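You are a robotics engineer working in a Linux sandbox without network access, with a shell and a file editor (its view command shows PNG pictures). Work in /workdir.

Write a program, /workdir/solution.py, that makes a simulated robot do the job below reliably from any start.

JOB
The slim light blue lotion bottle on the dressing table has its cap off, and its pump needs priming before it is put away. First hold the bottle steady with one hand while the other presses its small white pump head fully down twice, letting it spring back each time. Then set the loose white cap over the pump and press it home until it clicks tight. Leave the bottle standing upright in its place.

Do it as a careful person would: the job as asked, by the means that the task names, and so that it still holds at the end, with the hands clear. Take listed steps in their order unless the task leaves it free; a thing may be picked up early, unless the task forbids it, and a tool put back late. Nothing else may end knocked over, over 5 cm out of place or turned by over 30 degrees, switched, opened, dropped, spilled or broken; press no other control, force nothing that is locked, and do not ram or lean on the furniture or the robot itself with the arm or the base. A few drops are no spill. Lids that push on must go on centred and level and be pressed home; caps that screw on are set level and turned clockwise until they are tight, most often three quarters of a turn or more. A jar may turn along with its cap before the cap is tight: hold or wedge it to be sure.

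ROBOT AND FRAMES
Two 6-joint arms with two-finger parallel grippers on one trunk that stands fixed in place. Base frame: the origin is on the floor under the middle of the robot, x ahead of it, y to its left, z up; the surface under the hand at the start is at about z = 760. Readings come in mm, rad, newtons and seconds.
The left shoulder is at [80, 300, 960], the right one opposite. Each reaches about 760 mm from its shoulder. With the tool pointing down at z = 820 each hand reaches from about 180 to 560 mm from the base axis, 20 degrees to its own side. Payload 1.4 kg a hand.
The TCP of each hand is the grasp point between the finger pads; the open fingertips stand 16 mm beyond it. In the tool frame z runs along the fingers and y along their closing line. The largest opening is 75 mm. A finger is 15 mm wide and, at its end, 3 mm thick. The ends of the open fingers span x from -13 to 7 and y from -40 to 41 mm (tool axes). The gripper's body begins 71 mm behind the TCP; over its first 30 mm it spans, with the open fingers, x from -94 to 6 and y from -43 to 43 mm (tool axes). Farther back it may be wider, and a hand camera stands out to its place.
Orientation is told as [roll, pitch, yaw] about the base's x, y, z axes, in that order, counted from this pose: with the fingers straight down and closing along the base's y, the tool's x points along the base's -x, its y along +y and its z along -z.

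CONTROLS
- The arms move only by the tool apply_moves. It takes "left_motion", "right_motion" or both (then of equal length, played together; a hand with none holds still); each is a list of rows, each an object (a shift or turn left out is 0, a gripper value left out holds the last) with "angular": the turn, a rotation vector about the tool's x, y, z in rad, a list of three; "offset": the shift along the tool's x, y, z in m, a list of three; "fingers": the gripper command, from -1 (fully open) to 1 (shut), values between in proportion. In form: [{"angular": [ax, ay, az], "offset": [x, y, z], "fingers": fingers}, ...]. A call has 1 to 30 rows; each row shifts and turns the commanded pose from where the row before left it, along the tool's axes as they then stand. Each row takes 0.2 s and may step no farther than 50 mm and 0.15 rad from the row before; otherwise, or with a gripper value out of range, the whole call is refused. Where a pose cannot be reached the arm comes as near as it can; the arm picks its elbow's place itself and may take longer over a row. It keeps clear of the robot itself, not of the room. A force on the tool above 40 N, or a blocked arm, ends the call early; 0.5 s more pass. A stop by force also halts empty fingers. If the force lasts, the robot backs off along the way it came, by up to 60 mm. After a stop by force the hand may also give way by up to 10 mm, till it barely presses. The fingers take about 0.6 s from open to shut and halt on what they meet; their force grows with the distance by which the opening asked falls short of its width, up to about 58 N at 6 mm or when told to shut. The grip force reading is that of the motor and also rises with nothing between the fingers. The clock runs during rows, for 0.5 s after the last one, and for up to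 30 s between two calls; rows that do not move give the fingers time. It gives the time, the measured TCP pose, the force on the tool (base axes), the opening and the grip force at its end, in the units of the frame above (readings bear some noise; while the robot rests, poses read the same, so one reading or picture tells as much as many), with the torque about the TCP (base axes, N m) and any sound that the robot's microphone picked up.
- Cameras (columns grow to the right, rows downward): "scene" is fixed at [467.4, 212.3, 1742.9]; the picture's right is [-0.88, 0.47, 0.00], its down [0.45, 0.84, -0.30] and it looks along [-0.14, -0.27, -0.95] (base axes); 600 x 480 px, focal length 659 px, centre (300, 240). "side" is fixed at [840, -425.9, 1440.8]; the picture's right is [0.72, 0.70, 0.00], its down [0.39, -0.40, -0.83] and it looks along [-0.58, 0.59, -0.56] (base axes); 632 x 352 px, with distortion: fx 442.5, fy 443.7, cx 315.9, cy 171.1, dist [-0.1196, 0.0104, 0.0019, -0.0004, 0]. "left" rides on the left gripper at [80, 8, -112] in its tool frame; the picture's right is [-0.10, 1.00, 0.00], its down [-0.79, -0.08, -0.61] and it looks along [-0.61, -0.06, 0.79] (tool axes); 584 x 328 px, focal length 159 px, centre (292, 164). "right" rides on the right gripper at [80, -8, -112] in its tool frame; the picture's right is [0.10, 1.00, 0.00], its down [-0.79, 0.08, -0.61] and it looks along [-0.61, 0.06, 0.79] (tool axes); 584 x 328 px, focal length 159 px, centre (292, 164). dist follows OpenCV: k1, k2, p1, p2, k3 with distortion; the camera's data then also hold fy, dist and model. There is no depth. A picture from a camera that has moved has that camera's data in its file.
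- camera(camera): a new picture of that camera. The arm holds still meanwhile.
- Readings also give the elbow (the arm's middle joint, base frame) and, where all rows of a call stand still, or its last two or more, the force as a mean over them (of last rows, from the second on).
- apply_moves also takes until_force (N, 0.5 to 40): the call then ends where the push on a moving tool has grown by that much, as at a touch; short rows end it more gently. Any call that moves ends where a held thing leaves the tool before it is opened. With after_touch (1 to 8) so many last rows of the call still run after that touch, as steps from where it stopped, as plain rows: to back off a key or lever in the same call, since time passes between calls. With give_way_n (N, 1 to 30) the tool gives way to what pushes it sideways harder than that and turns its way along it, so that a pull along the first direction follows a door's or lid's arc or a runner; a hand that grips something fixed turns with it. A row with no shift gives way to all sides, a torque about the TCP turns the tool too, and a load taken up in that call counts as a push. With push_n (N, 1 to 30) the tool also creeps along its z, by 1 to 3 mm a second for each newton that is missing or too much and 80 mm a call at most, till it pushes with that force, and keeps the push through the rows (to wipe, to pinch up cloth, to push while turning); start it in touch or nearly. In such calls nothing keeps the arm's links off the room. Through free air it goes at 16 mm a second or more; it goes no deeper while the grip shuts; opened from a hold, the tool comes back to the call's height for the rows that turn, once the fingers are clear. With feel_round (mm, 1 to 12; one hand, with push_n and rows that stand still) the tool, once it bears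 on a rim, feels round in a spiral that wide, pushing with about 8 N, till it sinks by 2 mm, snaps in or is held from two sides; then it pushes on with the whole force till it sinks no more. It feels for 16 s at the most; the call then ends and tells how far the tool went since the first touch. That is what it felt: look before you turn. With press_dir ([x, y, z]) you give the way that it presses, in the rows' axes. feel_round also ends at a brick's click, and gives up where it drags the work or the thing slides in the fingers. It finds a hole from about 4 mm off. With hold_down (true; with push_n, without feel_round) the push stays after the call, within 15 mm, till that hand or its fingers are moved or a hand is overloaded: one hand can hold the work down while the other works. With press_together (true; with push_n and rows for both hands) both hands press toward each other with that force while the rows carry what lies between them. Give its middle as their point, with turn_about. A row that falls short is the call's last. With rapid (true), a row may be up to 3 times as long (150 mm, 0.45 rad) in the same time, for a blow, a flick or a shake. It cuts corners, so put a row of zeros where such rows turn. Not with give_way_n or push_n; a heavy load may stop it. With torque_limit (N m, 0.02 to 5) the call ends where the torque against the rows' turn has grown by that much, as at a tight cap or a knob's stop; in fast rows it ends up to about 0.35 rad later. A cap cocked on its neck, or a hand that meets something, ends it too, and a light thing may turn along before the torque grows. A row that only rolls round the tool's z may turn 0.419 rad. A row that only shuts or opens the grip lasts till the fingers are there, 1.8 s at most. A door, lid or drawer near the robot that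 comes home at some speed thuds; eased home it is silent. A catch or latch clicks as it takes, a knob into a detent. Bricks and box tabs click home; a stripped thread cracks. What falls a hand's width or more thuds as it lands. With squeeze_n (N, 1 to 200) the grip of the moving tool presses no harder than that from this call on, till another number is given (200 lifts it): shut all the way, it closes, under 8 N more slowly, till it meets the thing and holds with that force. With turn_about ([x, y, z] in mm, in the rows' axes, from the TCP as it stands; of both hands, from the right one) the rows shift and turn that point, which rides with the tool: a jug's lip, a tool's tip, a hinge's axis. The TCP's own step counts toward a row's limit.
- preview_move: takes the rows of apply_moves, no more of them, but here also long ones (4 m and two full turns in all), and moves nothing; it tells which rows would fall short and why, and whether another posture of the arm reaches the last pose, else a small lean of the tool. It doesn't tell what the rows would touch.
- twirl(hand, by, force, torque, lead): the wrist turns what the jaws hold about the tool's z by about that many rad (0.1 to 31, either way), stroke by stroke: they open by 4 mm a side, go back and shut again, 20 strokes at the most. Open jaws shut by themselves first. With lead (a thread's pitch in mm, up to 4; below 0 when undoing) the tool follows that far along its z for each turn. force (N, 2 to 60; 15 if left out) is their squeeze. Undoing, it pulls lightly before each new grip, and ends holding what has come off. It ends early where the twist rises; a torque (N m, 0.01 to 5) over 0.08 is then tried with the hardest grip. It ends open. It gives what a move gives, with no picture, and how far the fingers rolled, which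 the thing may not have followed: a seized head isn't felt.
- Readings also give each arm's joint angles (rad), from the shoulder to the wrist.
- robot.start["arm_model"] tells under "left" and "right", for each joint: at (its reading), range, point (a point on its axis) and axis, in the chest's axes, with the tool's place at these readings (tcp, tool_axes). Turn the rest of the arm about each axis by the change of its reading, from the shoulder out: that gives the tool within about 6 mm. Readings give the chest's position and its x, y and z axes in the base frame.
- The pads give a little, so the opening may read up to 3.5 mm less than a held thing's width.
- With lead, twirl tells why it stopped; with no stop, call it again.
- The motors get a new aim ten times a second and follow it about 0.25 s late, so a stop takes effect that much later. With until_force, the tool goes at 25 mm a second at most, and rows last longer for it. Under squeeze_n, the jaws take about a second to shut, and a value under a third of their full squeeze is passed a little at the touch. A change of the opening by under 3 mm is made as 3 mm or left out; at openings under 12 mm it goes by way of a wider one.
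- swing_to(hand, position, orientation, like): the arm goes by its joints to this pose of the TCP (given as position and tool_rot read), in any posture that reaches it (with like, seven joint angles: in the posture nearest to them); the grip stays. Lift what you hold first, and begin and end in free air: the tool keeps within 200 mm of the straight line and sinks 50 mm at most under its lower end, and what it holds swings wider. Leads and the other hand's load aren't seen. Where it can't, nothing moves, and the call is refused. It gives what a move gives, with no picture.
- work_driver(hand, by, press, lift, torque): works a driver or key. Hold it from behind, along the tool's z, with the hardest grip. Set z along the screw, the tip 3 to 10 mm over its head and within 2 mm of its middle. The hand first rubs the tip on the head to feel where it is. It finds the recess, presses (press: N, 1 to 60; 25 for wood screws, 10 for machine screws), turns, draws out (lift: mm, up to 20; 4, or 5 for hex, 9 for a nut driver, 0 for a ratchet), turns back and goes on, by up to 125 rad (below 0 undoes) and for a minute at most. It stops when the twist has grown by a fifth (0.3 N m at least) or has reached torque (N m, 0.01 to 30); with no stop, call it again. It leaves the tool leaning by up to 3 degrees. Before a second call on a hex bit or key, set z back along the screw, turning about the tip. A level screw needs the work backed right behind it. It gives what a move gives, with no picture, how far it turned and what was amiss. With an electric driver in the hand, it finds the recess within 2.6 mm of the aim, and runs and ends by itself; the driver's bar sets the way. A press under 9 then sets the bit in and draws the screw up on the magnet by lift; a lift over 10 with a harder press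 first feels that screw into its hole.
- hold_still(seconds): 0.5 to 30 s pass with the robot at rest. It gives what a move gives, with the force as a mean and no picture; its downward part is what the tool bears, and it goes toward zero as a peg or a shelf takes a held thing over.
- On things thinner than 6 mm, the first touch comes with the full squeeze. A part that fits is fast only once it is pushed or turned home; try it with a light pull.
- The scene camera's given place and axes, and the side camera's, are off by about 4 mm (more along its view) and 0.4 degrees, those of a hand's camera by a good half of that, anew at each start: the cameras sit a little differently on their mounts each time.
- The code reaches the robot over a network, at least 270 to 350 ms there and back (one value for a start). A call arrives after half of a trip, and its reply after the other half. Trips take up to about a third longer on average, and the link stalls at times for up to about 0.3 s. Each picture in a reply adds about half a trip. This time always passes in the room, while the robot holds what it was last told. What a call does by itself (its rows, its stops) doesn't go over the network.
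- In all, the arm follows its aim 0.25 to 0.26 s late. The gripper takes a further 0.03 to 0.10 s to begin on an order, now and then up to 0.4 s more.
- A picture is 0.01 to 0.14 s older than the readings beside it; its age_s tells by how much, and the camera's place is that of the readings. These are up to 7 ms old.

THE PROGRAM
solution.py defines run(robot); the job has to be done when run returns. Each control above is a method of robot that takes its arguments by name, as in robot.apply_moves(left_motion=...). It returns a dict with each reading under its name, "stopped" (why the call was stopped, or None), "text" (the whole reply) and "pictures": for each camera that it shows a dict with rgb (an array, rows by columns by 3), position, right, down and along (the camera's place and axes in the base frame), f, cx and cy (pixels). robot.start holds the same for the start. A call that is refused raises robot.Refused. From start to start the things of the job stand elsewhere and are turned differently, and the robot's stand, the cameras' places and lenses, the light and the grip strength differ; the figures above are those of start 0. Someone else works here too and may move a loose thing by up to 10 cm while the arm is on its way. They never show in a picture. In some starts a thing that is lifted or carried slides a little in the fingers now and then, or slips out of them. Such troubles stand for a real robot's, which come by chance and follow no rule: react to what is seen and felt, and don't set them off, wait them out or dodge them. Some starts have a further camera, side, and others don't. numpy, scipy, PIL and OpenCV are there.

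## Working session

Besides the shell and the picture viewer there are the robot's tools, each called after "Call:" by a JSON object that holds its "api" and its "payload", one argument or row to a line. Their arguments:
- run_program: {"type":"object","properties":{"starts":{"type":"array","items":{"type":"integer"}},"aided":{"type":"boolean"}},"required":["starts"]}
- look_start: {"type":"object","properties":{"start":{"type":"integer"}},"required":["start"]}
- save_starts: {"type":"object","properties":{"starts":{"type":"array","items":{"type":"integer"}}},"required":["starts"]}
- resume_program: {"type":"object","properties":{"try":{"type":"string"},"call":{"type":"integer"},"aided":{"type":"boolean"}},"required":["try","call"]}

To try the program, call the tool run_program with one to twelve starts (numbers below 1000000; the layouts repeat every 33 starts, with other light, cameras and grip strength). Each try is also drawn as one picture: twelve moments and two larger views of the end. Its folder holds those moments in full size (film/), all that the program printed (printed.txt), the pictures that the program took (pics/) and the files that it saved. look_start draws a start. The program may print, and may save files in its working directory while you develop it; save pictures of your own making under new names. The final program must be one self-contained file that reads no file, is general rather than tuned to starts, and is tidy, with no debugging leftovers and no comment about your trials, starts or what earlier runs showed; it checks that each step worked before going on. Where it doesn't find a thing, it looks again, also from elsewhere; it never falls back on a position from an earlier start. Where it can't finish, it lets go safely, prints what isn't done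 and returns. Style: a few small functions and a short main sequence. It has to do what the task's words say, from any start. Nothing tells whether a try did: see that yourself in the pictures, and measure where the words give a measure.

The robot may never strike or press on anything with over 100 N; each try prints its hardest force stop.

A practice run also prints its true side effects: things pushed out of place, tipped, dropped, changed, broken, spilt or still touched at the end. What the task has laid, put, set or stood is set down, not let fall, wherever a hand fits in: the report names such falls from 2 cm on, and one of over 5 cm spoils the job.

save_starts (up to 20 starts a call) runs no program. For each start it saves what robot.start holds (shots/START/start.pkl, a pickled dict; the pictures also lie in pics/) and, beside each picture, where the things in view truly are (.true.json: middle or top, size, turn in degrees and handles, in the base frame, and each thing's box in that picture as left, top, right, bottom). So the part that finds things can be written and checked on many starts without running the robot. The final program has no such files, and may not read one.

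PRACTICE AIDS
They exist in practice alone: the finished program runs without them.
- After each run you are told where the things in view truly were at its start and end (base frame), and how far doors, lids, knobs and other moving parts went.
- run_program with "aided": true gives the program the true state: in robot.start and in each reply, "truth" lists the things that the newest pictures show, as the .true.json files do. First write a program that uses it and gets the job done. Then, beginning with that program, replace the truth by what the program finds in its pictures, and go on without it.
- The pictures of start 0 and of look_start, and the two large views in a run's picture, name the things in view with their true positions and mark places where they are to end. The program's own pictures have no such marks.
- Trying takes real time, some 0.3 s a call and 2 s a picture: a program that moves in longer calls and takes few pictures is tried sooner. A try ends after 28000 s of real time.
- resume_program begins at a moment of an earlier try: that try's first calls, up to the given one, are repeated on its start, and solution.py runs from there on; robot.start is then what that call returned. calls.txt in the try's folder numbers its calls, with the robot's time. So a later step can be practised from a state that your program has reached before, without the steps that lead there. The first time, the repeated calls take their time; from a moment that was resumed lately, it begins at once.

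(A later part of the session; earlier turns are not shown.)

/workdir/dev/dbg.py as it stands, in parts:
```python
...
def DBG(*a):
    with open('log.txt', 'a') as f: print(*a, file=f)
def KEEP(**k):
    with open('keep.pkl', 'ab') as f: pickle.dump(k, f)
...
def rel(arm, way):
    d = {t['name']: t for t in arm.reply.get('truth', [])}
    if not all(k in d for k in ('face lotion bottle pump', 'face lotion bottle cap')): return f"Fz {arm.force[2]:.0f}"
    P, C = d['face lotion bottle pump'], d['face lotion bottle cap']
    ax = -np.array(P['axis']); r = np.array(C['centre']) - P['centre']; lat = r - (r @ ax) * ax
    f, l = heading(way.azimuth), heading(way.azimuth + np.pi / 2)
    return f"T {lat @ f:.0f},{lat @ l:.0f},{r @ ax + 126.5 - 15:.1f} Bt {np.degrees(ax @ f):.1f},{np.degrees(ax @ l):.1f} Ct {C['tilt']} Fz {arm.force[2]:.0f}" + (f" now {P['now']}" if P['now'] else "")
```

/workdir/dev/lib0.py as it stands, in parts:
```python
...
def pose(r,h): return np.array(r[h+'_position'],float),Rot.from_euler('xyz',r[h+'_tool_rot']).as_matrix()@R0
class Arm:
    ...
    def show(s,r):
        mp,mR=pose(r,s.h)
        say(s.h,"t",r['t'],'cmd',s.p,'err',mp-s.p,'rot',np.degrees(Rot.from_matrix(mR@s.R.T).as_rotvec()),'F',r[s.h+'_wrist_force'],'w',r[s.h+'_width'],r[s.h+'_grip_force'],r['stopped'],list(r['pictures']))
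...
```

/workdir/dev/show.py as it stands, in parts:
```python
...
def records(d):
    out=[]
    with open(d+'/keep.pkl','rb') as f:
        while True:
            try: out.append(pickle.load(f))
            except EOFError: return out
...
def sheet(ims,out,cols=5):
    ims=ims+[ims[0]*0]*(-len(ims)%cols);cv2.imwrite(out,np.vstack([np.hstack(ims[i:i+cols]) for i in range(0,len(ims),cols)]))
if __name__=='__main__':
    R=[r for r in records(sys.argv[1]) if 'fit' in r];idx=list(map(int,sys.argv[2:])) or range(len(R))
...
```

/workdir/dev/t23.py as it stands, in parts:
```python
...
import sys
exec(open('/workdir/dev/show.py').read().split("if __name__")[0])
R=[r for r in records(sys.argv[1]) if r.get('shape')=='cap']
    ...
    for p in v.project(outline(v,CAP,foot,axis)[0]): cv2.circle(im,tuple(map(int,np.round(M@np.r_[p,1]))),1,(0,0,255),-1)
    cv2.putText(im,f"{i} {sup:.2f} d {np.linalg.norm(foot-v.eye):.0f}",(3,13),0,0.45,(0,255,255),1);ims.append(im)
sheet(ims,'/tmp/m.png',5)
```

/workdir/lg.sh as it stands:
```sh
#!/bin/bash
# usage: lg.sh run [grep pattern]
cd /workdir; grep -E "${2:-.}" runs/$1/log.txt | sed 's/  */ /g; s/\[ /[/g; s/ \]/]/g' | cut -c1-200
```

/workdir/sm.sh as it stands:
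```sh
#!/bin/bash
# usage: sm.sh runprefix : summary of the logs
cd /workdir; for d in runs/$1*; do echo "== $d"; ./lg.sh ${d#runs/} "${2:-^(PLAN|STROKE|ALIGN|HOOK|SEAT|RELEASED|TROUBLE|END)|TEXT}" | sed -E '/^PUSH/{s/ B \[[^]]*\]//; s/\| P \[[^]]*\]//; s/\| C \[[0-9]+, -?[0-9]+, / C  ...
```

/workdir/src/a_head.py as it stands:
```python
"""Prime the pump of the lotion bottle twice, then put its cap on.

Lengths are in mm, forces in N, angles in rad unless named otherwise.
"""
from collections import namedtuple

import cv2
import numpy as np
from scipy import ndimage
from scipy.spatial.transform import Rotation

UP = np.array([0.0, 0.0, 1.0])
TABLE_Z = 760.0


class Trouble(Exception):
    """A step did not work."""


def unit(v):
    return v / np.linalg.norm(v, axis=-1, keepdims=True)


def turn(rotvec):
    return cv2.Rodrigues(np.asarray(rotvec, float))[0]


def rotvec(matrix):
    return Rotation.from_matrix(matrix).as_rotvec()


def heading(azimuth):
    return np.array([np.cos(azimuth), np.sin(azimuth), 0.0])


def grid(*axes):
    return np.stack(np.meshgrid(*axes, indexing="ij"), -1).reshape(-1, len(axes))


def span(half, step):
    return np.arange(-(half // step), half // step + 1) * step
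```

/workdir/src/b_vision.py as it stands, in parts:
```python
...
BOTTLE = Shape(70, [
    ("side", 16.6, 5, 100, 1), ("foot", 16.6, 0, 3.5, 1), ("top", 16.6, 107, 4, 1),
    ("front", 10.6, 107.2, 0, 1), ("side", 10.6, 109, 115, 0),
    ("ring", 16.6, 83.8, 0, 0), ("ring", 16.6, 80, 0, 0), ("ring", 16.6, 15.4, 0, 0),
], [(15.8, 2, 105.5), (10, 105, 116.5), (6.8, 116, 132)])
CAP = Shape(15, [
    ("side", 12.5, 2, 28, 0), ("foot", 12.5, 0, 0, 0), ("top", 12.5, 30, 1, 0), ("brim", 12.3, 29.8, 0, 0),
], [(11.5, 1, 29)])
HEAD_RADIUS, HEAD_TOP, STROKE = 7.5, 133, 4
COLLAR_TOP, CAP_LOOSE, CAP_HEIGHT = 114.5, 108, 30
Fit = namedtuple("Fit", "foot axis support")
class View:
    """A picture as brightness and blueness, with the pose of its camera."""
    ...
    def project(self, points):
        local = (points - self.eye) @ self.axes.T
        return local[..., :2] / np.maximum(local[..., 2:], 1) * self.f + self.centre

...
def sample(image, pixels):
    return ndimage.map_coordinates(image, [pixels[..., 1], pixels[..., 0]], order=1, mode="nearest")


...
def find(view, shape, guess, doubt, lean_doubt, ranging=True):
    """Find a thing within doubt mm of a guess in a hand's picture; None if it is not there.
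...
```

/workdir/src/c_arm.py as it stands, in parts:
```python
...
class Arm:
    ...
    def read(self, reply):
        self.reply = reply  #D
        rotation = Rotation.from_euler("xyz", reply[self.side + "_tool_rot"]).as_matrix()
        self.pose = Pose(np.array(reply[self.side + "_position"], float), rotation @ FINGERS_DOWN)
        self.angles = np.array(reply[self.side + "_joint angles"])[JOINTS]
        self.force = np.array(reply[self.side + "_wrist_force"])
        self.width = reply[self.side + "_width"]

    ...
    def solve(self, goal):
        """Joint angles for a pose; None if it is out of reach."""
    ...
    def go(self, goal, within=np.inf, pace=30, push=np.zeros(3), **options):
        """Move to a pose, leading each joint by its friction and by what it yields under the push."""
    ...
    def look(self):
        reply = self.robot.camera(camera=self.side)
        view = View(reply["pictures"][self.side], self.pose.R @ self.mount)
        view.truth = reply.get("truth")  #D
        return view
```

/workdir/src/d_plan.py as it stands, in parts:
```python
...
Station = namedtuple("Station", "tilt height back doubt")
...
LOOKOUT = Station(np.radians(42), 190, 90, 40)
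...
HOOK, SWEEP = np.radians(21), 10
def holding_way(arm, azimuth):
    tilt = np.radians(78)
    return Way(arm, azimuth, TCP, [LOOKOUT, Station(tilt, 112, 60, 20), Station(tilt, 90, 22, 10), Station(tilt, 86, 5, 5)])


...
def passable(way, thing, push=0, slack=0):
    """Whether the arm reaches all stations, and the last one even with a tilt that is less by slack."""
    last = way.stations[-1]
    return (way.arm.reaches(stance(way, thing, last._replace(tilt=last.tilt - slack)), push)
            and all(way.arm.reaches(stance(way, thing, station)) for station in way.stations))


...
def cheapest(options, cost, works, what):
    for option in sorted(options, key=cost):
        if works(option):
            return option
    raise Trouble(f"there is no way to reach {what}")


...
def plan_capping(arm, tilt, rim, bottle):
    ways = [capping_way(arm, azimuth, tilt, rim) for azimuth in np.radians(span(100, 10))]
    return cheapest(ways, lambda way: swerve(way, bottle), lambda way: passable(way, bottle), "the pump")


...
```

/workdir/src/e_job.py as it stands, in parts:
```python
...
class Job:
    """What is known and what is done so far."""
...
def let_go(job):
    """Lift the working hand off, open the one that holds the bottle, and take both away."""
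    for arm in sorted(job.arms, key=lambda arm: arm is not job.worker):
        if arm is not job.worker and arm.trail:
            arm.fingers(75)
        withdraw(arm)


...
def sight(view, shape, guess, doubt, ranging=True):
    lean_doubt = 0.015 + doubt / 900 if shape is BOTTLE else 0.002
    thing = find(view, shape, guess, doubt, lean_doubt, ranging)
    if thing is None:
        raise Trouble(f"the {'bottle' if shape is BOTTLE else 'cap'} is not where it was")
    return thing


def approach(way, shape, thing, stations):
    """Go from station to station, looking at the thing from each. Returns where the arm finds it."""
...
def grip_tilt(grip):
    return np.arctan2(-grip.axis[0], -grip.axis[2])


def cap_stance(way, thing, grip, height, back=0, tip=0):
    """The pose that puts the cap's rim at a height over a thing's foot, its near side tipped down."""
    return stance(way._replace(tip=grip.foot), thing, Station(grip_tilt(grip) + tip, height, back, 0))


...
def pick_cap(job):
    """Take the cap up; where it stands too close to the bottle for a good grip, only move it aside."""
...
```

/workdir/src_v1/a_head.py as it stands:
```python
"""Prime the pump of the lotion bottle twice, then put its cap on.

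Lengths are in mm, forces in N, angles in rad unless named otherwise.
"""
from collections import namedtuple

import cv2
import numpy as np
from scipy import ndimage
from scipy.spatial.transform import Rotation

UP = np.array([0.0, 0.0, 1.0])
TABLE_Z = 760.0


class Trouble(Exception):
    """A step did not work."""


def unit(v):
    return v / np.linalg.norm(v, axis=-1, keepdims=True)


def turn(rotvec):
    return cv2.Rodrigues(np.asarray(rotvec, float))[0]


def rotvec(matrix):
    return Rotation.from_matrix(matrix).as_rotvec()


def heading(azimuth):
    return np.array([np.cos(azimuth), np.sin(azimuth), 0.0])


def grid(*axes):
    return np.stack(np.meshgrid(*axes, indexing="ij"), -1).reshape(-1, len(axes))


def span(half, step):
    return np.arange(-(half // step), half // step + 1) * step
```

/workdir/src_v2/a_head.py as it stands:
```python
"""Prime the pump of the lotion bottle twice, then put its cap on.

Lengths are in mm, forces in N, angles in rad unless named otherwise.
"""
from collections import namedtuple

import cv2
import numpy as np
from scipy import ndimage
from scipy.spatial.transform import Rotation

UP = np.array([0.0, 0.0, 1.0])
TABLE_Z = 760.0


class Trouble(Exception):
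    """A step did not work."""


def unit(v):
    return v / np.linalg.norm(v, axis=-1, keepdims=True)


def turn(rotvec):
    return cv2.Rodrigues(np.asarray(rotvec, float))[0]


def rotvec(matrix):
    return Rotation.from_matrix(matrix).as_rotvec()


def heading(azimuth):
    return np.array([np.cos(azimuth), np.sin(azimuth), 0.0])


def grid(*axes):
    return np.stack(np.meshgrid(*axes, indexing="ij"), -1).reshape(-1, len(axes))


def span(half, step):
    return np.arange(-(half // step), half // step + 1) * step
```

View /tmp/m.png

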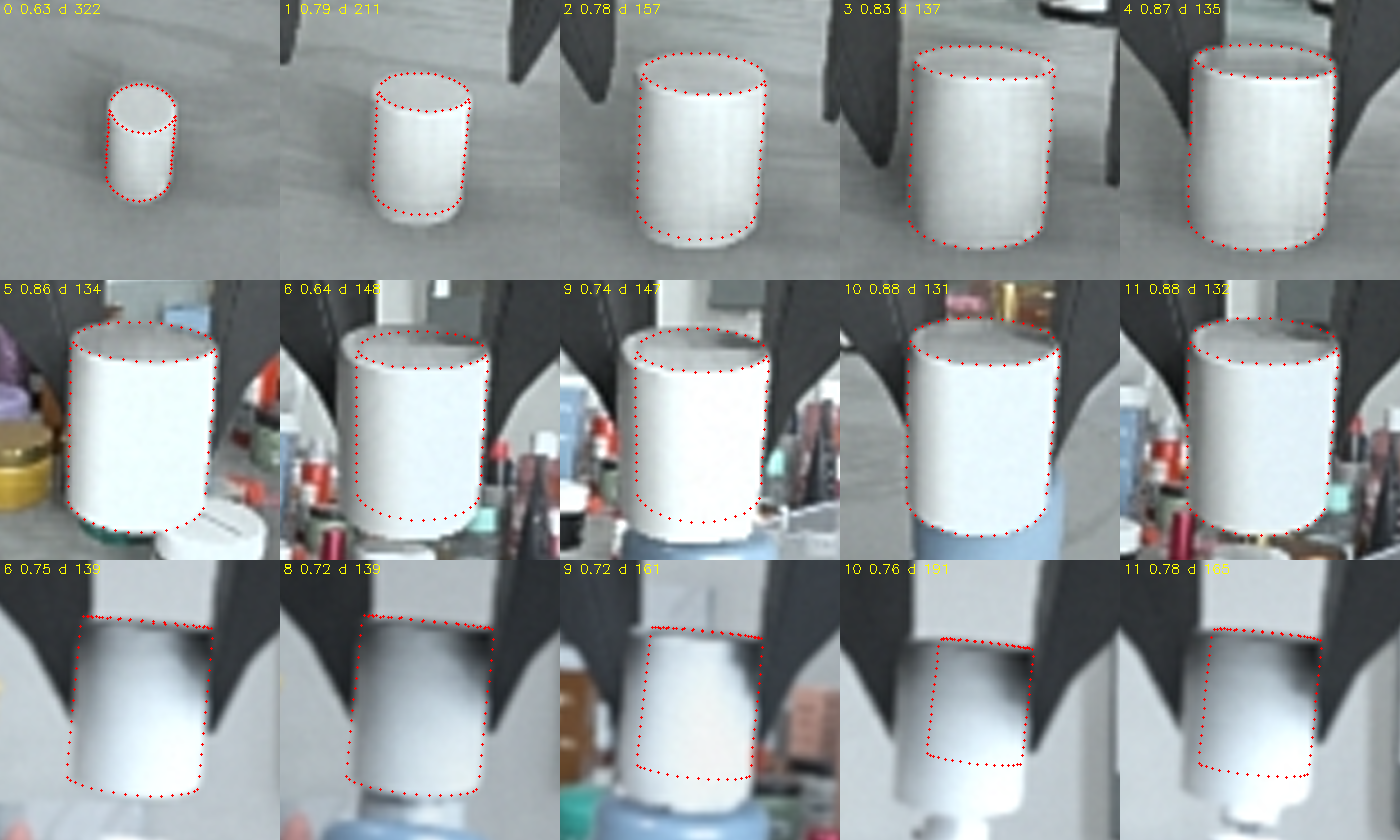

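```bash
cd /workdir; cp -r src src_v3; cat > src/x_watch.py <<'E'


def run(robot):
    job = Job(robot)
    let_go(job)
    pick_cap(job)
    arm = job.worker
    other = [a for a in job.arms if a is not arm][0]
    way = plan_capping(arm, grip_tilt(job.grip), job.grip.foot, job.bottle)
    bottle = approach(way, BOTTLE, job.bottle, way.stations[:2])
    watch = cheapest([holding_way(other, way.azimuth - other.sign * np.radians(a)) for a in (90, 80, 100, 70, 110)], lambda w: 0, lambda w: passable(w, job.bottle), "x")
    DBG("PLAN watch", np.degrees([way.azimuth, watch.azimuth]))
    free = approach(watch, BOTTLE, job.bottle, watch.stations[:1])
    for st in (LOOKOUT, Station(np.radians(60), 150, 65, 20), Station(np.radians(78), 135, 60, 20)):
        free = approach(watch, BOTTLE, free, [st])
        for h, tip in ((HEAD_TOP + 8, 0), (COLLAR_TOP + 8, HOOK), (COLLAR_TOP + 3, HOOK)):
            arm.go(cap_stance(way, bottle, job.grip, h, 5, tip), within=2, pace=6)
            v = other.look()
            free = sight(v, BOTTLE, free, 5)
            KEEP(watch=v.picture, fit=tuple(free), truth=v.truth, az=way.azimuth, tip=tip)
            DBG("W", rel(other, way))
        arm.go(cap_stance(way, bottle, job.grip, HEAD_TOP + 12, 5, 0), pace=6)
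E
./mk.sh src/d_plan.py src/e_job.py src/x_watch.py
```

```text
(no output)
```

Call:
{"api": "run_program", "payload": {
  "starts": [113,122,115],
  "aided": true
}}

```text
start 113: the program ran to its end; ended at 117 s after 74 calls; force stops 0; side effects: pile face lotion/cap is still touched; picture: runs/026_start113/film.png
truly, at the start (base frame, mm): face lotion bottle middle [524.0, -16.0, 818.0], turned -58.0 degrees; face lotion bottle pump middle [524.0, -16.0, 886.0], slid to -0.0 (shut 0.0, open 4.0); face lotion bottle cap middle [540.0, 50.0, 775.0], turned -90.0 degrees; honey cream jar lid middle [725.0, 365.0, 797.0], turned -75.0 degrees; honey cream jar middle [725.0, 365.0, 780.0], turned -75.0 degrees; expired clay mask jar lid middle [740.0, 190.0, 798.0], turned -90.0 degrees; aloe cream jar lid middle [760.0, 280.0, 803.0], turned -15.0 degrees; expired clay mask jar middle [740.0, 190.0, 781.0], turned -90.0 degrees; aloe cream jar middle [760.0, 280.0, 782.0], turned -15.0 degrees; shea butter jar lid middle [778.0, 339.0, 795.0], turned -16.0 degrees; retinol cream jar lid middle [457.0, 679.0, 794.0], turned 0.0 degrees; shea butter jar middle [778.0, 339.0, 779.0], turned -16.0 degrees; lip balm stick cap middle [740.0, 110.0, 816.0], turned -90.0 degrees; sleep cream jar lid middle [760.0, 445.0, 797.0], turned -132.0 degrees; sleep cream jar middle [760.0, 445.0, 781.0], turned -132.0 degrees; lip balm stick middle [740.0, 110.0, 792.0], turned -90.0 degrees
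truly, at the end (base frame, mm): face lotion bottle middle [526.0, -19.0, 818.0], turned -59.0 degrees; face lotion bottle pump middle [526.0, -19.0, 886.0], slid to -0.0 (shut 0.0, open 4.0); face lotion bottle cap middle [522.0, -13.0, 919.0], turned -47.0 degrees; lip balm stick cap middle [760.0, 60.0, 816.0], turned -70.0 degrees; lip balm stick cap middle [740.0, 110.0, 816.0], turned -90.0 degrees; lip balm stick middle [760.0, 60.0, 792.0], turned -70.0 degrees; lip balm stick middle [740.0, 110.0, 792.0], turned -90.0 degrees; square bin middle [790.0, -80.0, 787.0], turned -87.0 degrees; expired clay mask jar lid middle [740.0, 190.0, 798.0], turned -90.0 degrees; cooling gel jar lid middle [817.0, 57.0, 798.0], turned -22.0 degrees; expired clay mask jar middle [740.0, 190.0, 781.0], turned -90.0 degrees; cooling gel jar middle [817.0, 57.0, 780.0], turned -22.0 degrees; lip salve pot lid middle [805.0, 130.0, 777.0], turned -60.0 degrees; lip salve pot middle [805.0, 130.0, 769.0], turned -60.0 degrees; travel bottle cap middle [870.0, 70.0, 835.0], turned -90.0 degrees; travel bottle middle [870.0, 70.0, 797.0], turned -90.0 degrees
truly, parts that move: face lotion bottle pump slides from 0 (shut) to 4 (open) mm: -0 at the start, -0 to -0 on the way, -0 at the end

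start 122: the program ran to its end; ended at 100 s after 63 calls; force stops 0; side effects: pile face lotion/cap is still touched; picture: runs/026_start122/film.png
truly, at the start (base frame, mm): face lotion bottle middle [363.0, 76.0, 818.0], turned -92.0 degrees; face lotion bottle pump middle [363.0, 76.0, 886.0], slid to -0.0 (shut 0.0, open 4.0); face lotion bottle cap middle [440.0, 100.0, 775.0], turned -90.0 degrees; expired clay mask jar lid middle [640.0, 240.0, 798.0], turned -90.0 degrees; expired clay mask jar middle [640.0, 240.0, 781.0], turned -90.0 degrees; honey cream jar lid middle [625.0, 415.0, 797.0], turned -75.0 degrees; aloe cream jar lid middle [660.0, 330.0, 803.0], turned -15.0 degrees; honey cream jar middle [625.0, 415.0, 780.0], turned -75.0 degrees; aloe cream jar middle [660.0, 330.0, 782.0], turned -15.0 degrees; lip balm stick cap middle [640.0, 160.0, 816.0], turned -90.0 degrees; lip balm stick middle [640.0, 160.0, 792.0], turned -90.0 degrees; shea butter jar lid middle [678.0, 389.0, 795.0], turned -16.0 degrees; shea butter jar middle [678.0, 389.0, 779.0], turned -16.0 degrees; give-away box middle [700.0, -270.0, 805.0], turned -92.0 degrees; enzyme mask jar lid middle [702.0, 294.0, 783.0], turned 5.0 degrees; enzyme mask jar middle [702.0, 294.0, 773.0], turned 5.0 degrees
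truly, at the end (base frame, mm): face lotion bottle middle [363.0, 76.0, 818.0], turned -92.0 degrees; face lotion bottle pump middle [363.0, 76.0, 886.0], slid to -0.0 (shut 0.0, open 4.0); face lotion bottle cap middle [360.0, 78.0, 918.0], turned -63.0 degrees; lip balm stick cap middle [640.0, 160.0, 816.0], turned -90.0 degrees; lip balm stick cap middle [660.0, 110.0, 816.0], turned -70.0 degrees; lip balm stick middle [640.0, 160.0, 792.0], turned -90.0 degrees; lip balm stick middle [660.0, 110.0, 792.0], turned -70.0 degrees; expired clay mask jar lid middle [640.0, 240.0, 798.0], turned -90.0 degrees; expired clay mask jar middle [640.0, 240.0, 781.0], turned -90.0 degrees; square bin middle [690.0, -30.0, 787.0], turned -87.0 degrees; cooling gel jar lid middle [717.0, 107.0, 798.0], turned -22.0 degrees; cooling gel jar middle [717.0, 107.0, 780.0], turned -22.0 degrees; lip salve pot lid middle [705.0, 180.0, 777.0], turned -60.0 degrees; lip salve pot middle [705.0, 180.0, 769.0], turned -60.0 degrees; aloe cream jar lid middle [660.0, 330.0, 803.0], turned -15.0 degrees; aloe cream jar middle [660.0, 330.0, 782.0], turned -15.0 degrees
truly, parts that move: face lotion bottle pump slides from 0 (shut) to 4 (open) mm: -0 at the start, -0 to -0 on the way, -0 at the end

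start 115: the program ran to its end; ended at 99 s after 66 calls; force stops 0; side effects: pile face lotion/cap is still touched; picture: runs/026_start115/film.png
truly, at the start (base frame, mm): face lotion bottle middle [546.0, 88.0, 818.0], turned -160.0 degrees; face lotion bottle pump middle [546.0, 88.0, 886.0], slid to -0.0 (shut 0.0, open 4.0); face lotion bottle cap middle [490.0, 100.0, 775.0], turned -90.0 degrees; expired clay mask jar lid middle [690.0, 240.0, 798.0], turned -90.0 degrees; honey cream jar lid middle [675.0, 415.0, 797.0], turned -75.0 degrees; expired clay mask jar middle [690.0, 240.0, 781.0], turned -90.0 degrees; honey cream jar middle [675.0, 415.0, 780.0], turned -75.0 degrees; aloe cream jar lid middle [710.0, 330.0, 803.0], turned -15.0 degrees; aloe cream jar middle [710.0, 330.0, 782.0], turned -15.0 degrees; lip balm stick cap middle [690.0, 160.0, 816.0], turned -90.0 degrees; lip balm stick middle [690.0, 160.0, 792.0], turned -90.0 degrees; shea butter jar lid middle [728.0, 389.0, 795.0], turned -16.0 degrees; shea butter jar middle [728.0, 389.0, 779.0], turned -16.0 degrees; enzyme mask jar lid middle [752.0, 294.0, 783.0], turned 5.0 degrees; give-away box middle [750.0, -270.0, 805.0], turned -92.0 degrees; lip balm stick cap middle [710.0, 110.0, 816.0], turned -70.0 degrees
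truly, at the end (base frame, mm): face lotion bottle middle [546.0, 88.0, 818.0], turned -159.0 degrees; face lotion bottle pump middle [546.0, 88.0, 886.0], slid to -0.0 (shut 0.0, open 4.0); face lotion bottle cap middle [539.0, 88.0, 922.0], turned -90.0 degrees; lip balm stick cap middle [690.0, 160.0, 816.0], turned -90.0 degrees; lip balm stick cap middle [710.0, 110.0, 816.0], turned -70.0 degrees; lip balm stick middle [690.0, 160.0, 792.0], turned -90.0 degrees; lip balm stick middle [710.0, 110.0, 792.0], turned -70.0 degrees; expired clay mask jar lid middle [690.0, 240.0, 798.0], turned -90.0 degrees; square bin middle [740.0, -30.0, 787.0], turned -87.0 degrees; cooling gel jar lid middle [767.0, 107.0, 798.0], turned -22.0 degrees; expired clay mask jar middle [690.0, 240.0, 781.0], turned -90.0 degrees; cooling gel jar middle [767.0, 107.0, 780.0], turned -22.0 degrees; lip salve pot lid middle [755.0, 180.0, 777.0], turned -60.0 degrees; lip salve pot middle [755.0, 180.0, 769.0], turned -60.0 degrees; travel bottle cap middle [820.0, 120.0, 835.0], turned -90.0 degrees; travel bottle middle [820.0, 120.0, 797.0], turned -90.0 degrees
truly, parts that move: face lotion bottle pump slides from 0 (shut) to 4 (open) mm: -0 at the start, -0 to -0 on the way, -0 at the end
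```

```bash
cd /workdir; cat > dev/t24.py <<'E'
# watcher's views
import sys,glob
exec(open('/workdir/dev/show.py').read().split("if __name__")[0])
ims=[]
for d in sorted(glob.glob('/workdir/runs/026*')):
  R=[r for r in records(d) if 'watch' in r]
  for i in (0,2,3,5,6,8):
    r=R[i];v=View(r['watch']);foot,axis,sup=r['fit']
    c=v.project(foot+125*axis);z=3.4;size=250
    M=np.array([[-z,0,size/2+z*c[0]],[0,-z,size/2+z*c[1]]],float)
    im=cv2.warpAffine(np.ascontiguousarray(r['watch']['rgb'][...,::-1]),M,(size,size),flags=cv2.INTER_CUBIC)
    cv2.putText(im,f"{i} {sup:.2f}",(3,13),0,0.45,(0,255,255),1);ims.append(im)
sheet(ims,'/tmp/m.png',6)
E
python3 dev/t24.py; ./sm.sh 026 '^(W|PLAN)'; ./lg.sh 026_start113 '' | awk '/PLAN watch/{f=1} f' | grep find
```

```text
== runs/026_start113
PLAN pick left [-80. 46.] 25
PLAN watch [-40. 50.]
W T -28,1,158.5 Bt 0.0,0.0 Ct 7 Fz -2
W T -28,1,158.5 Bt 0.0,0.0 Ct 7 Fz -2
W T -28,1,158.5 Bt 0.0,0.0 Ct 7 Fz -2
W T -4,0,142.5 Bt 0.0,0.0 Ct 6 Fz 4
W T -4,0,142.5 Bt 0.0,0.0 Ct 6 Fz 4
W T -4,0,142.5 Bt 0.0,0.0 Ct 6 Fz 4
W T -5,-0,141.5 Bt 0.0,0.0 Ct 6 Fz 4
W T -5,-0,141.5 Bt 0.0,0.0 Ct 6 Fz 4
W T -5,-0,141.5 Bt 0.0,0.0 Ct 6 Fz 4
== runs/026_start115
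PLAN pick left [-20. 50.] 26
PLAN watch [-20. 70.]
W T -38,-4,157.5 Bt 0.0,0.0 Ct 1 Fz -3
W T -38,-4,157.5 Bt 0.0,0.0 Ct 1 Fz -3
W T -38,-4,157.5 Bt 0.0,0.0 Ct 1 Fz -3
W T -5,-3,147.5 Bt 0.0,0.0 Ct 1 Fz -1
W T -5,-3,147.5 Bt 0.0,0.0 Ct 1 Fz -1
W T -5,-3,147.5 Bt 0.0,0.0 Ct 1 Fz -1
W T -7,-2,147.5 Bt 0.0,0.0 Ct 1 Fz 2
W T -7,-2,147.5 Bt 0.0,0.0 Ct 1 Fz 2
W T -7,-2,147.5 Bt 0.0,0.0 Ct 1 Fz 2
== runs/026_start122
PLAN pick left [-70. 42.] 16
PLAN watch [-40. 50.]
W T -31,-1,153.5 Bt 0.0,0.0 Ct 1 Fz 1
W T -31,-1,153.5 Bt 0.0,0.0 Ct 1 Fz 1
W T -31,-1,153.5 Bt 0.0,0.0 Ct 1 Fz 1
W T -4,-0,144.5 Bt 0.0,0.0 Ct 2 Fz 3
W T -4,-0,144.5 Bt 0.0,0.0 Ct 2 Fz 3
W T -4,-0,144.5 Bt 0.0,0.0 Ct 2 Fz 3
W T -5,-0,143.5 Bt 0.0,0.0 Ct 4 Fz 4
W T -5,-0,143.5 Bt 0.0,0.0 Ct 4 Fz 4
W T -5,-0,143.5 Bt 0.0,0.0 Ct 4 Fz 4
find bottle 0.77 0.94 moved [7.6 16.8 -1.8] -> [523.6 -13.2 758.2] [1.3 -0.2]
find bottle 0.78 0.93 moved [-1.5 -0.3 1.6] -> [522.1 -13.5 759.7] [1.1 -0.7]
find bottle 0.79 0.93 moved [0.3 0.3 -0.3] -> [522.3 -13.2 759.5] [1.1 -0.7]
find bottle 0.79 0.94 moved [-0.1 -0.2 0.1] -> [522.3 -13.4 759.6] [1.2 -0.7]
find bottle 0.77 0.92 moved [-0.2 -0.7 0.9] -> [522.1 -14.1 760.5] [2. -1.3]
find bottle 0.87 0.92 moved [1.1 -0. -0.9] -> [523.2 -14.1 759.6] [1.4 -0.9]
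find bottle 0.9 0.93 moved [-0. -0. 0.] -> [523.2 -14.2 759.6] [1.4 -0.8]
find bottle 0.84 0.9 moved [0.1 0.4 0.4] -> [523.3 -13.8 760.] [2.8 -2.4]
find bottle 0.83 0.91 moved [0.2 0. 0.5] -> [523.4 -13.8 760.5] [3.8 -3.]
find bottle 0.82 0.86 moved [0.3 1.5 -0.6] -> [523.8 -12.3 759.8] [1.1 -1.6]
find bottle 0.84 0.86 moved [-0.1 0. -0.1] -> [523.7 -12.3 759.8] [1.2 -1.6]
find bottle 0.81 0.86 moved [1.6 -3.1 0.] -> [525.2 -15.4 759.8] [1.7 -2.]
find bottle 0.82 0.84 moved [0.3 -0. 0.] -> [525.6 -15.4 759.9] [1.8 -2.2]
```

View /tmp/m.png

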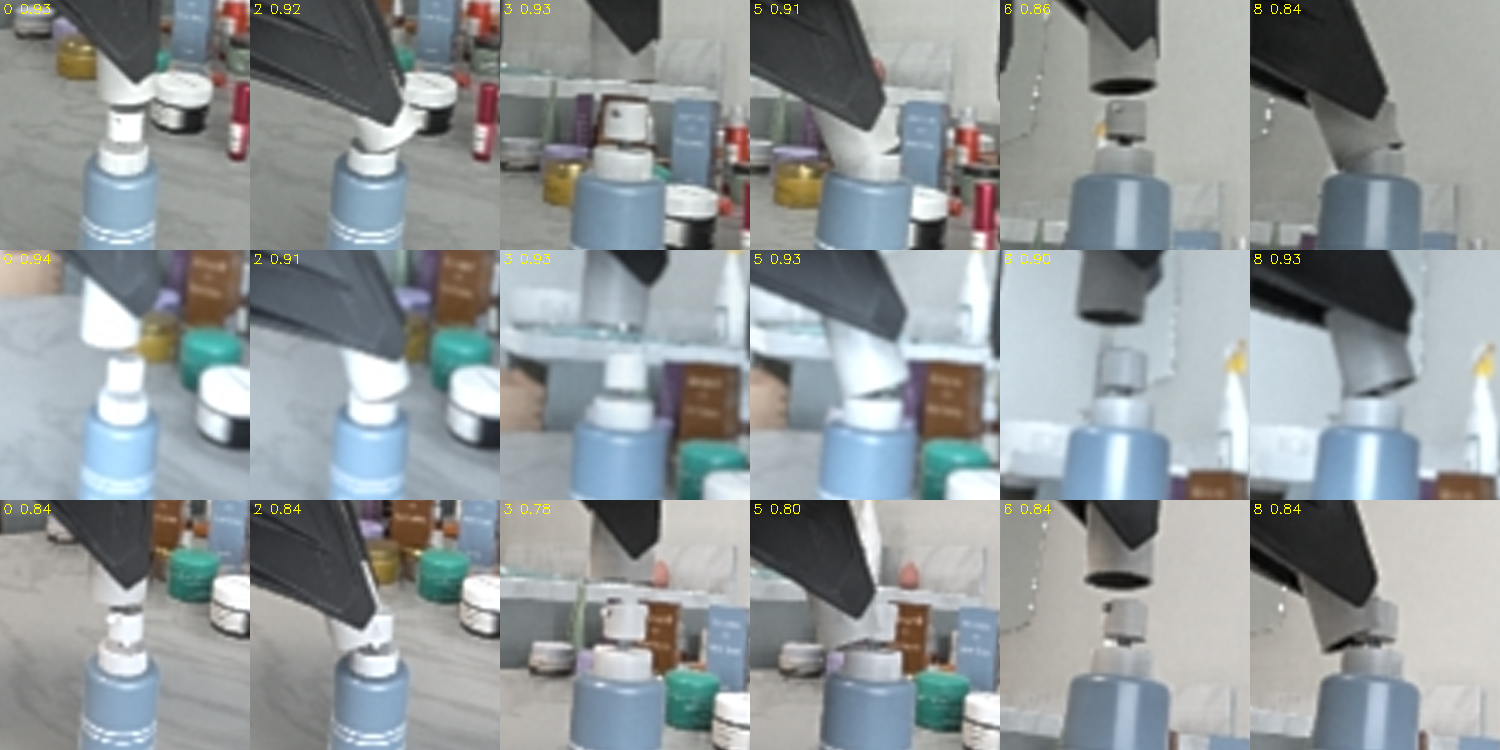

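```bash
cd /workdir; cat > src/x_watch.py <<'E'


def find_mouth(view, expected, axis, doubt):
    ray = unit(expected - view.eye)
    plane = np.array([unit(np.cross(axis, ray)), axis])
    toward = np.cross(axis, plane[0])
    toward *= np.sign(toward @ -ray)
    rise = ray @ axis
    slopes = np.linspace(-1.9, 1.9, 21)
    angles = np.arctan2(np.sin(slopes), rise * np.cos(slopes))
    places = grid(span(doubt, 0.25), span(doubt, 0.5))
    found = []
    for roll in span(0.02 * doubt, 0.03):
        R = turn(roll * toward)
        rim = 11.6 * (np.cos(angles)[:, None] * toward + np.sin(angles)[:, None] * plane[0]) @ R.T
        normals = (np.cos(slopes)[:, None] * axis + np.sin(slopes)[:, None] * plane[0]) @ R.T
        outer, inner = (sample(view.light, view.project(expected + (places @ plane)[:, None] + rim + s * normals)) for s in (1.2, -1.2))
        score = (outer - inner).mean(1)
        found.append((score.max(), expected + places[score.argmax()] @ plane, R @ axis))
    score, foot, axis = max(found, key=lambda item: item[0])
    return Fit(foot, axis, score)


def upright(thing):
    return turn(np.cross(UP, thing.axis))


def run(robot):
    job = Job(robot)
    let_go(job)
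    pick_cap(job)
    arm = job.worker
    other = [a for a in job.arms if a is not arm][0]
    way = plan_capping(arm, grip_tilt(job.grip), job.grip.foot, job.bottle)
    bottle = approach(way, BOTTLE, job.bottle, way.stations[:2])
    watch = cheapest([holding_way(other, way.azimuth - other.sign * np.radians(a)) for a in (90, 80, 100, 70, 110)], lambda w: 0, lambda w: passable(w, job.bottle), "x")
    DBG("PLAN watch", np.degrees([way.azimuth, watch.azimuth]))
    seen = approach(watch, BOTTLE, job.bottle, watch.stations[:2])

    def measure(doubt):
        nonlocal bottle, seen
        views = arm.look(), other.look()
        guess = Fit(arm.pose.p + arm.pose.R @ job.grip.foot, arm.pose.R @ job.grip.axis, 1)
        cap = find(views[0], CAP, guess, 4, 0.01, ranging=False) or guess
        bottle, seen = sight(views[0], BOTTLE, bottle, 5, ranging=False), sight(views[1], BOTTLE, seen, 5, ranging=False)
        tops = [f.foot + COLLAR_TOP * f.axis for f in (bottle, seen)]
        offset = (cap.foot - tops[0]) @ upright(bottle)
        mouth = find_mouth(views[1], tops[1] + upright(seen) @ offset, seen.axis, doubt)
        KEEP(watch=views[1].picture, fit=tuple(seen), mouth=tuple(mouth), truth=views[1].truth, az=way.azimuth, expected=tops[1] + upright(seen) @ offset, doubt=doubt)
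        pts = offset, (mouth.foot - tops[1]) @ upright(seen)
        rays = [unit(p - v.eye) @ upright(f) for p, v, f in zip((cap.foot, mouth.foot), views, (bottle, seen))]
        A = [np.eye(3) - np.outer(r, r) for r in rays]
        X = np.linalg.solve(A[0] + A[1], A[0] @ pts[0] + A[1] @ pts[1])
        good = mouth.support > 0.2
        if good:
            bottle = bottle._replace(foot=bottle.foot + upright(bottle) @ (offset - X))
        else:
            X = offset
        job.grip = Fit((cap.foot - arm.pose.p) @ arm.pose.R, cap.axis @ arm.pose.R, 1)
        F = turn(way.azimuth * UP)
        pitch = np.degrees((mouth.axis @ upright(seen)) @ F)[0]
        arm.reply['truth'] = views[1].truth
        DBG("M", X @ F, "own", offset @ F, "s %.2f pitch %.1f" % (mouth.support, pitch), rel(arm, way))
        return X @ F

    rng = np.random.default_rng(1)
    for h, within, doubt in ((HEAD_TOP + 8, 2, 10), (COLLAR_TOP + 11, 2, 5)):
        for _ in range(2):
            arm.go(cap_stance(way, bottle, job.grip, h), within=within, pace=6)
            measure(doubt)
    for k in range(7):
        for _ in range(4):
            arm.go(cap_stance(way, bottle, job.grip, COLLAR_TOP + 4), within=0.6, pace=4)
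            X = measure(3)
            if np.hypot(*X[:2]) < 0.7 + 0.3 * (k % 3): break
        start = arm.pose
        arm.go(cap_stance(way, bottle, job.grip, CAP_LOOSE + 1), pace=2)
        v = arm.look()
        DBG("DOWN", (arm.pose.p - start.p) @ turn(way.azimuth * UP), rel(arm, way))
        arm.go(cap_stance(way, bottle, job.grip, COLLAR_TOP + 8), pace=3)
        if arm.snapped: break
    arm.go(cap_stance(way, bottle, job.grip, HEAD_TOP + 12, 5, 0), pace=6)
E
./mk.sh src/d_plan.py src/e_job.py src/x_watch.py
```

```text
(no output)
```

Call:
{"api": "run_program", "payload": {
  "starts": [113,122],
  "aided": true
}}

```text
start 113: the program ran to its end; ended at 237 s after 187 calls; force stops 0; side effects: pile face lotion/cap is still touched; picture: runs/027_start113/film.png
truly, at the start (base frame, mm): face lotion bottle middle [524.0, -16.0, 818.0], turned -58.0 degrees; face lotion bottle pump middle [524.0, -16.0, 886.0], slid to -0.0 (shut 0.0, open 4.0); face lotion bottle cap middle [540.0, 50.0, 775.0], turned -90.0 degrees; honey cream jar lid middle [725.0, 365.0, 797.0], turned -75.0 degrees; honey cream jar middle [725.0, 365.0, 780.0], turned -75.0 degrees; expired clay mask jar lid middle [740.0, 190.0, 798.0], turned -90.0 degrees; aloe cream jar lid middle [760.0, 280.0, 803.0], turned -15.0 degrees; expired clay mask jar middle [740.0, 190.0, 781.0], turned -90.0 degrees; aloe cream jar middle [760.0, 280.0, 782.0], turned -15.0 degrees; shea butter jar lid middle [778.0, 339.0, 795.0], turned -16.0 degrees; retinol cream jar lid middle [457.0, 679.0, 794.0], turned 0.0 degrees; shea butter jar middle [778.0, 339.0, 779.0], turned -16.0 degrees; lip balm stick cap middle [740.0, 110.0, 816.0], turned -90.0 degrees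; sleep cream jar lid middle [760.0, 445.0, 797.0], turned -132.0 degrees; sleep cream jar middle [760.0, 445.0, 781.0], turned -132.0 degrees; lip balm stick middle [740.0, 110.0, 792.0], turned -90.0 degrees
truly, at the end (base frame, mm): face lotion bottle middle [524.0, -16.0, 818.0], turned -58.0 degrees; face lotion bottle pump middle [524.0, -16.0, 886.0], slid to -0.0 (shut 0.0, open 4.0); face lotion bottle cap middle [518.0, -12.0, 913.0], turned -49.0 degrees; lip balm stick cap middle [760.0, 60.0, 816.0], turned -70.0 degrees; lip balm stick cap middle [740.0, 110.0, 816.0], turned -90.0 degrees; lip balm stick middle [760.0, 60.0, 792.0], turned -70.0 degrees; lip balm stick middle [740.0, 110.0, 792.0], turned -90.0 degrees; square bin middle [790.0, -80.0, 787.0], turned -87.0 degrees; expired clay mask jar lid middle [740.0, 190.0, 798.0], turned -90.0 degrees; cooling gel jar lid middle [817.0, 57.0, 798.0], turned -22.0 degrees; expired clay mask jar middle [740.0, 190.0, 781.0], turned -90.0 degrees; cooling gel jar middle [817.0, 57.0, 780.0], turned -22.0 degrees; lip salve pot lid middle [805.0, 130.0, 777.0], turned -60.0 degrees; lip salve pot middle [805.0, 130.0, 769.0], turned -60.0 degrees; travel bottle cap middle [870.0, 70.0, 835.0], turned -90.0 degrees; travel bottle middle [870.0, 70.0, 797.0], turned -90.0 degrees
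truly, parts that move: face lotion bottle pump slides from 0 (shut) to 4 (open) mm: -0 at the start, -0 to -0 on the way, -0 at the end

start 122: the program ran to its end; ended at 159 s after 126 calls; force stops 0; side effects: pile face lotion/cap is still touched; picture: runs/027_start122/film.png
truly, at the start (base frame, mm): face lotion bottle middle [363.0, 76.0, 818.0], turned -92.0 degrees; face lotion bottle pump middle [363.0, 76.0, 886.0], slid to -0.0 (shut 0.0, open 4.0); face lotion bottle cap middle [440.0, 100.0, 775.0], turned -90.0 degrees; expired clay mask jar lid middle [640.0, 240.0, 798.0], turned -90.0 degrees; expired clay mask jar middle [640.0, 240.0, 781.0], turned -90.0 degrees; honey cream jar lid middle [625.0, 415.0, 797.0], turned -75.0 degrees; aloe cream jar lid middle [660.0, 330.0, 803.0], turned -15.0 degrees; honey cream jar middle [625.0, 415.0, 780.0], turned -75.0 degrees; aloe cream jar middle [660.0, 330.0, 782.0], turned -15.0 degrees; lip balm stick cap middle [640.0, 160.0, 816.0], turned -90.0 degrees; lip balm stick middle [640.0, 160.0, 792.0], turned -90.0 degrees; shea butter jar lid middle [678.0, 389.0, 795.0], turned -16.0 degrees; shea butter jar middle [678.0, 389.0, 779.0], turned -16.0 degrees; give-away box middle [700.0, -270.0, 805.0], turned -92.0 degrees; enzyme mask jar lid middle [702.0, 294.0, 783.0], turned 5.0 degrees; enzyme mask jar middle [702.0, 294.0, 773.0], turned 5.0 degrees
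truly, at the end (base frame, mm): face lotion bottle middle [363.0, 76.0, 818.0], turned -92.0 degrees; face lotion bottle pump middle [363.0, 76.0, 886.0], slid to -0.0 (shut 0.0, open 4.0); face lotion bottle cap middle [360.0, 79.0, 919.0], turned -61.0 degrees; lip balm stick cap middle [640.0, 160.0, 816.0], turned -90.0 degrees; lip balm stick cap middle [660.0, 110.0, 816.0], turned -70.0 degrees; lip balm stick middle [640.0, 160.0, 792.0], turned -90.0 degrees; lip balm stick middle [660.0, 110.0, 792.0], turned -70.0 degrees; expired clay mask jar lid middle [640.0, 240.0, 798.0], turned -90.0 degrees; expired clay mask jar middle [640.0, 240.0, 781.0], turned -90.0 degrees; square bin middle [690.0, -30.0, 787.0], turned -87.0 degrees; cooling gel jar lid middle [717.0, 107.0, 798.0], turned -22.0 degrees; cooling gel jar middle [717.0, 107.0, 780.0], turned -22.0 degrees; lip salve pot lid middle [705.0, 180.0, 777.0], turned -60.0 degrees; lip salve pot middle [705.0, 180.0, 769.0], turned -60.0 degrees; aloe cream jar lid middle [660.0, 330.0, 803.0], turned -15.0 degrees; aloe cream jar middle [660.0, 330.0, 782.0], turned -15.0 degrees
truly, parts that move: face lotion bottle pump slides from 0 (shut) to 4 (open) mm: -0 at the start, -0 to -0 on the way, -0 at the end
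```

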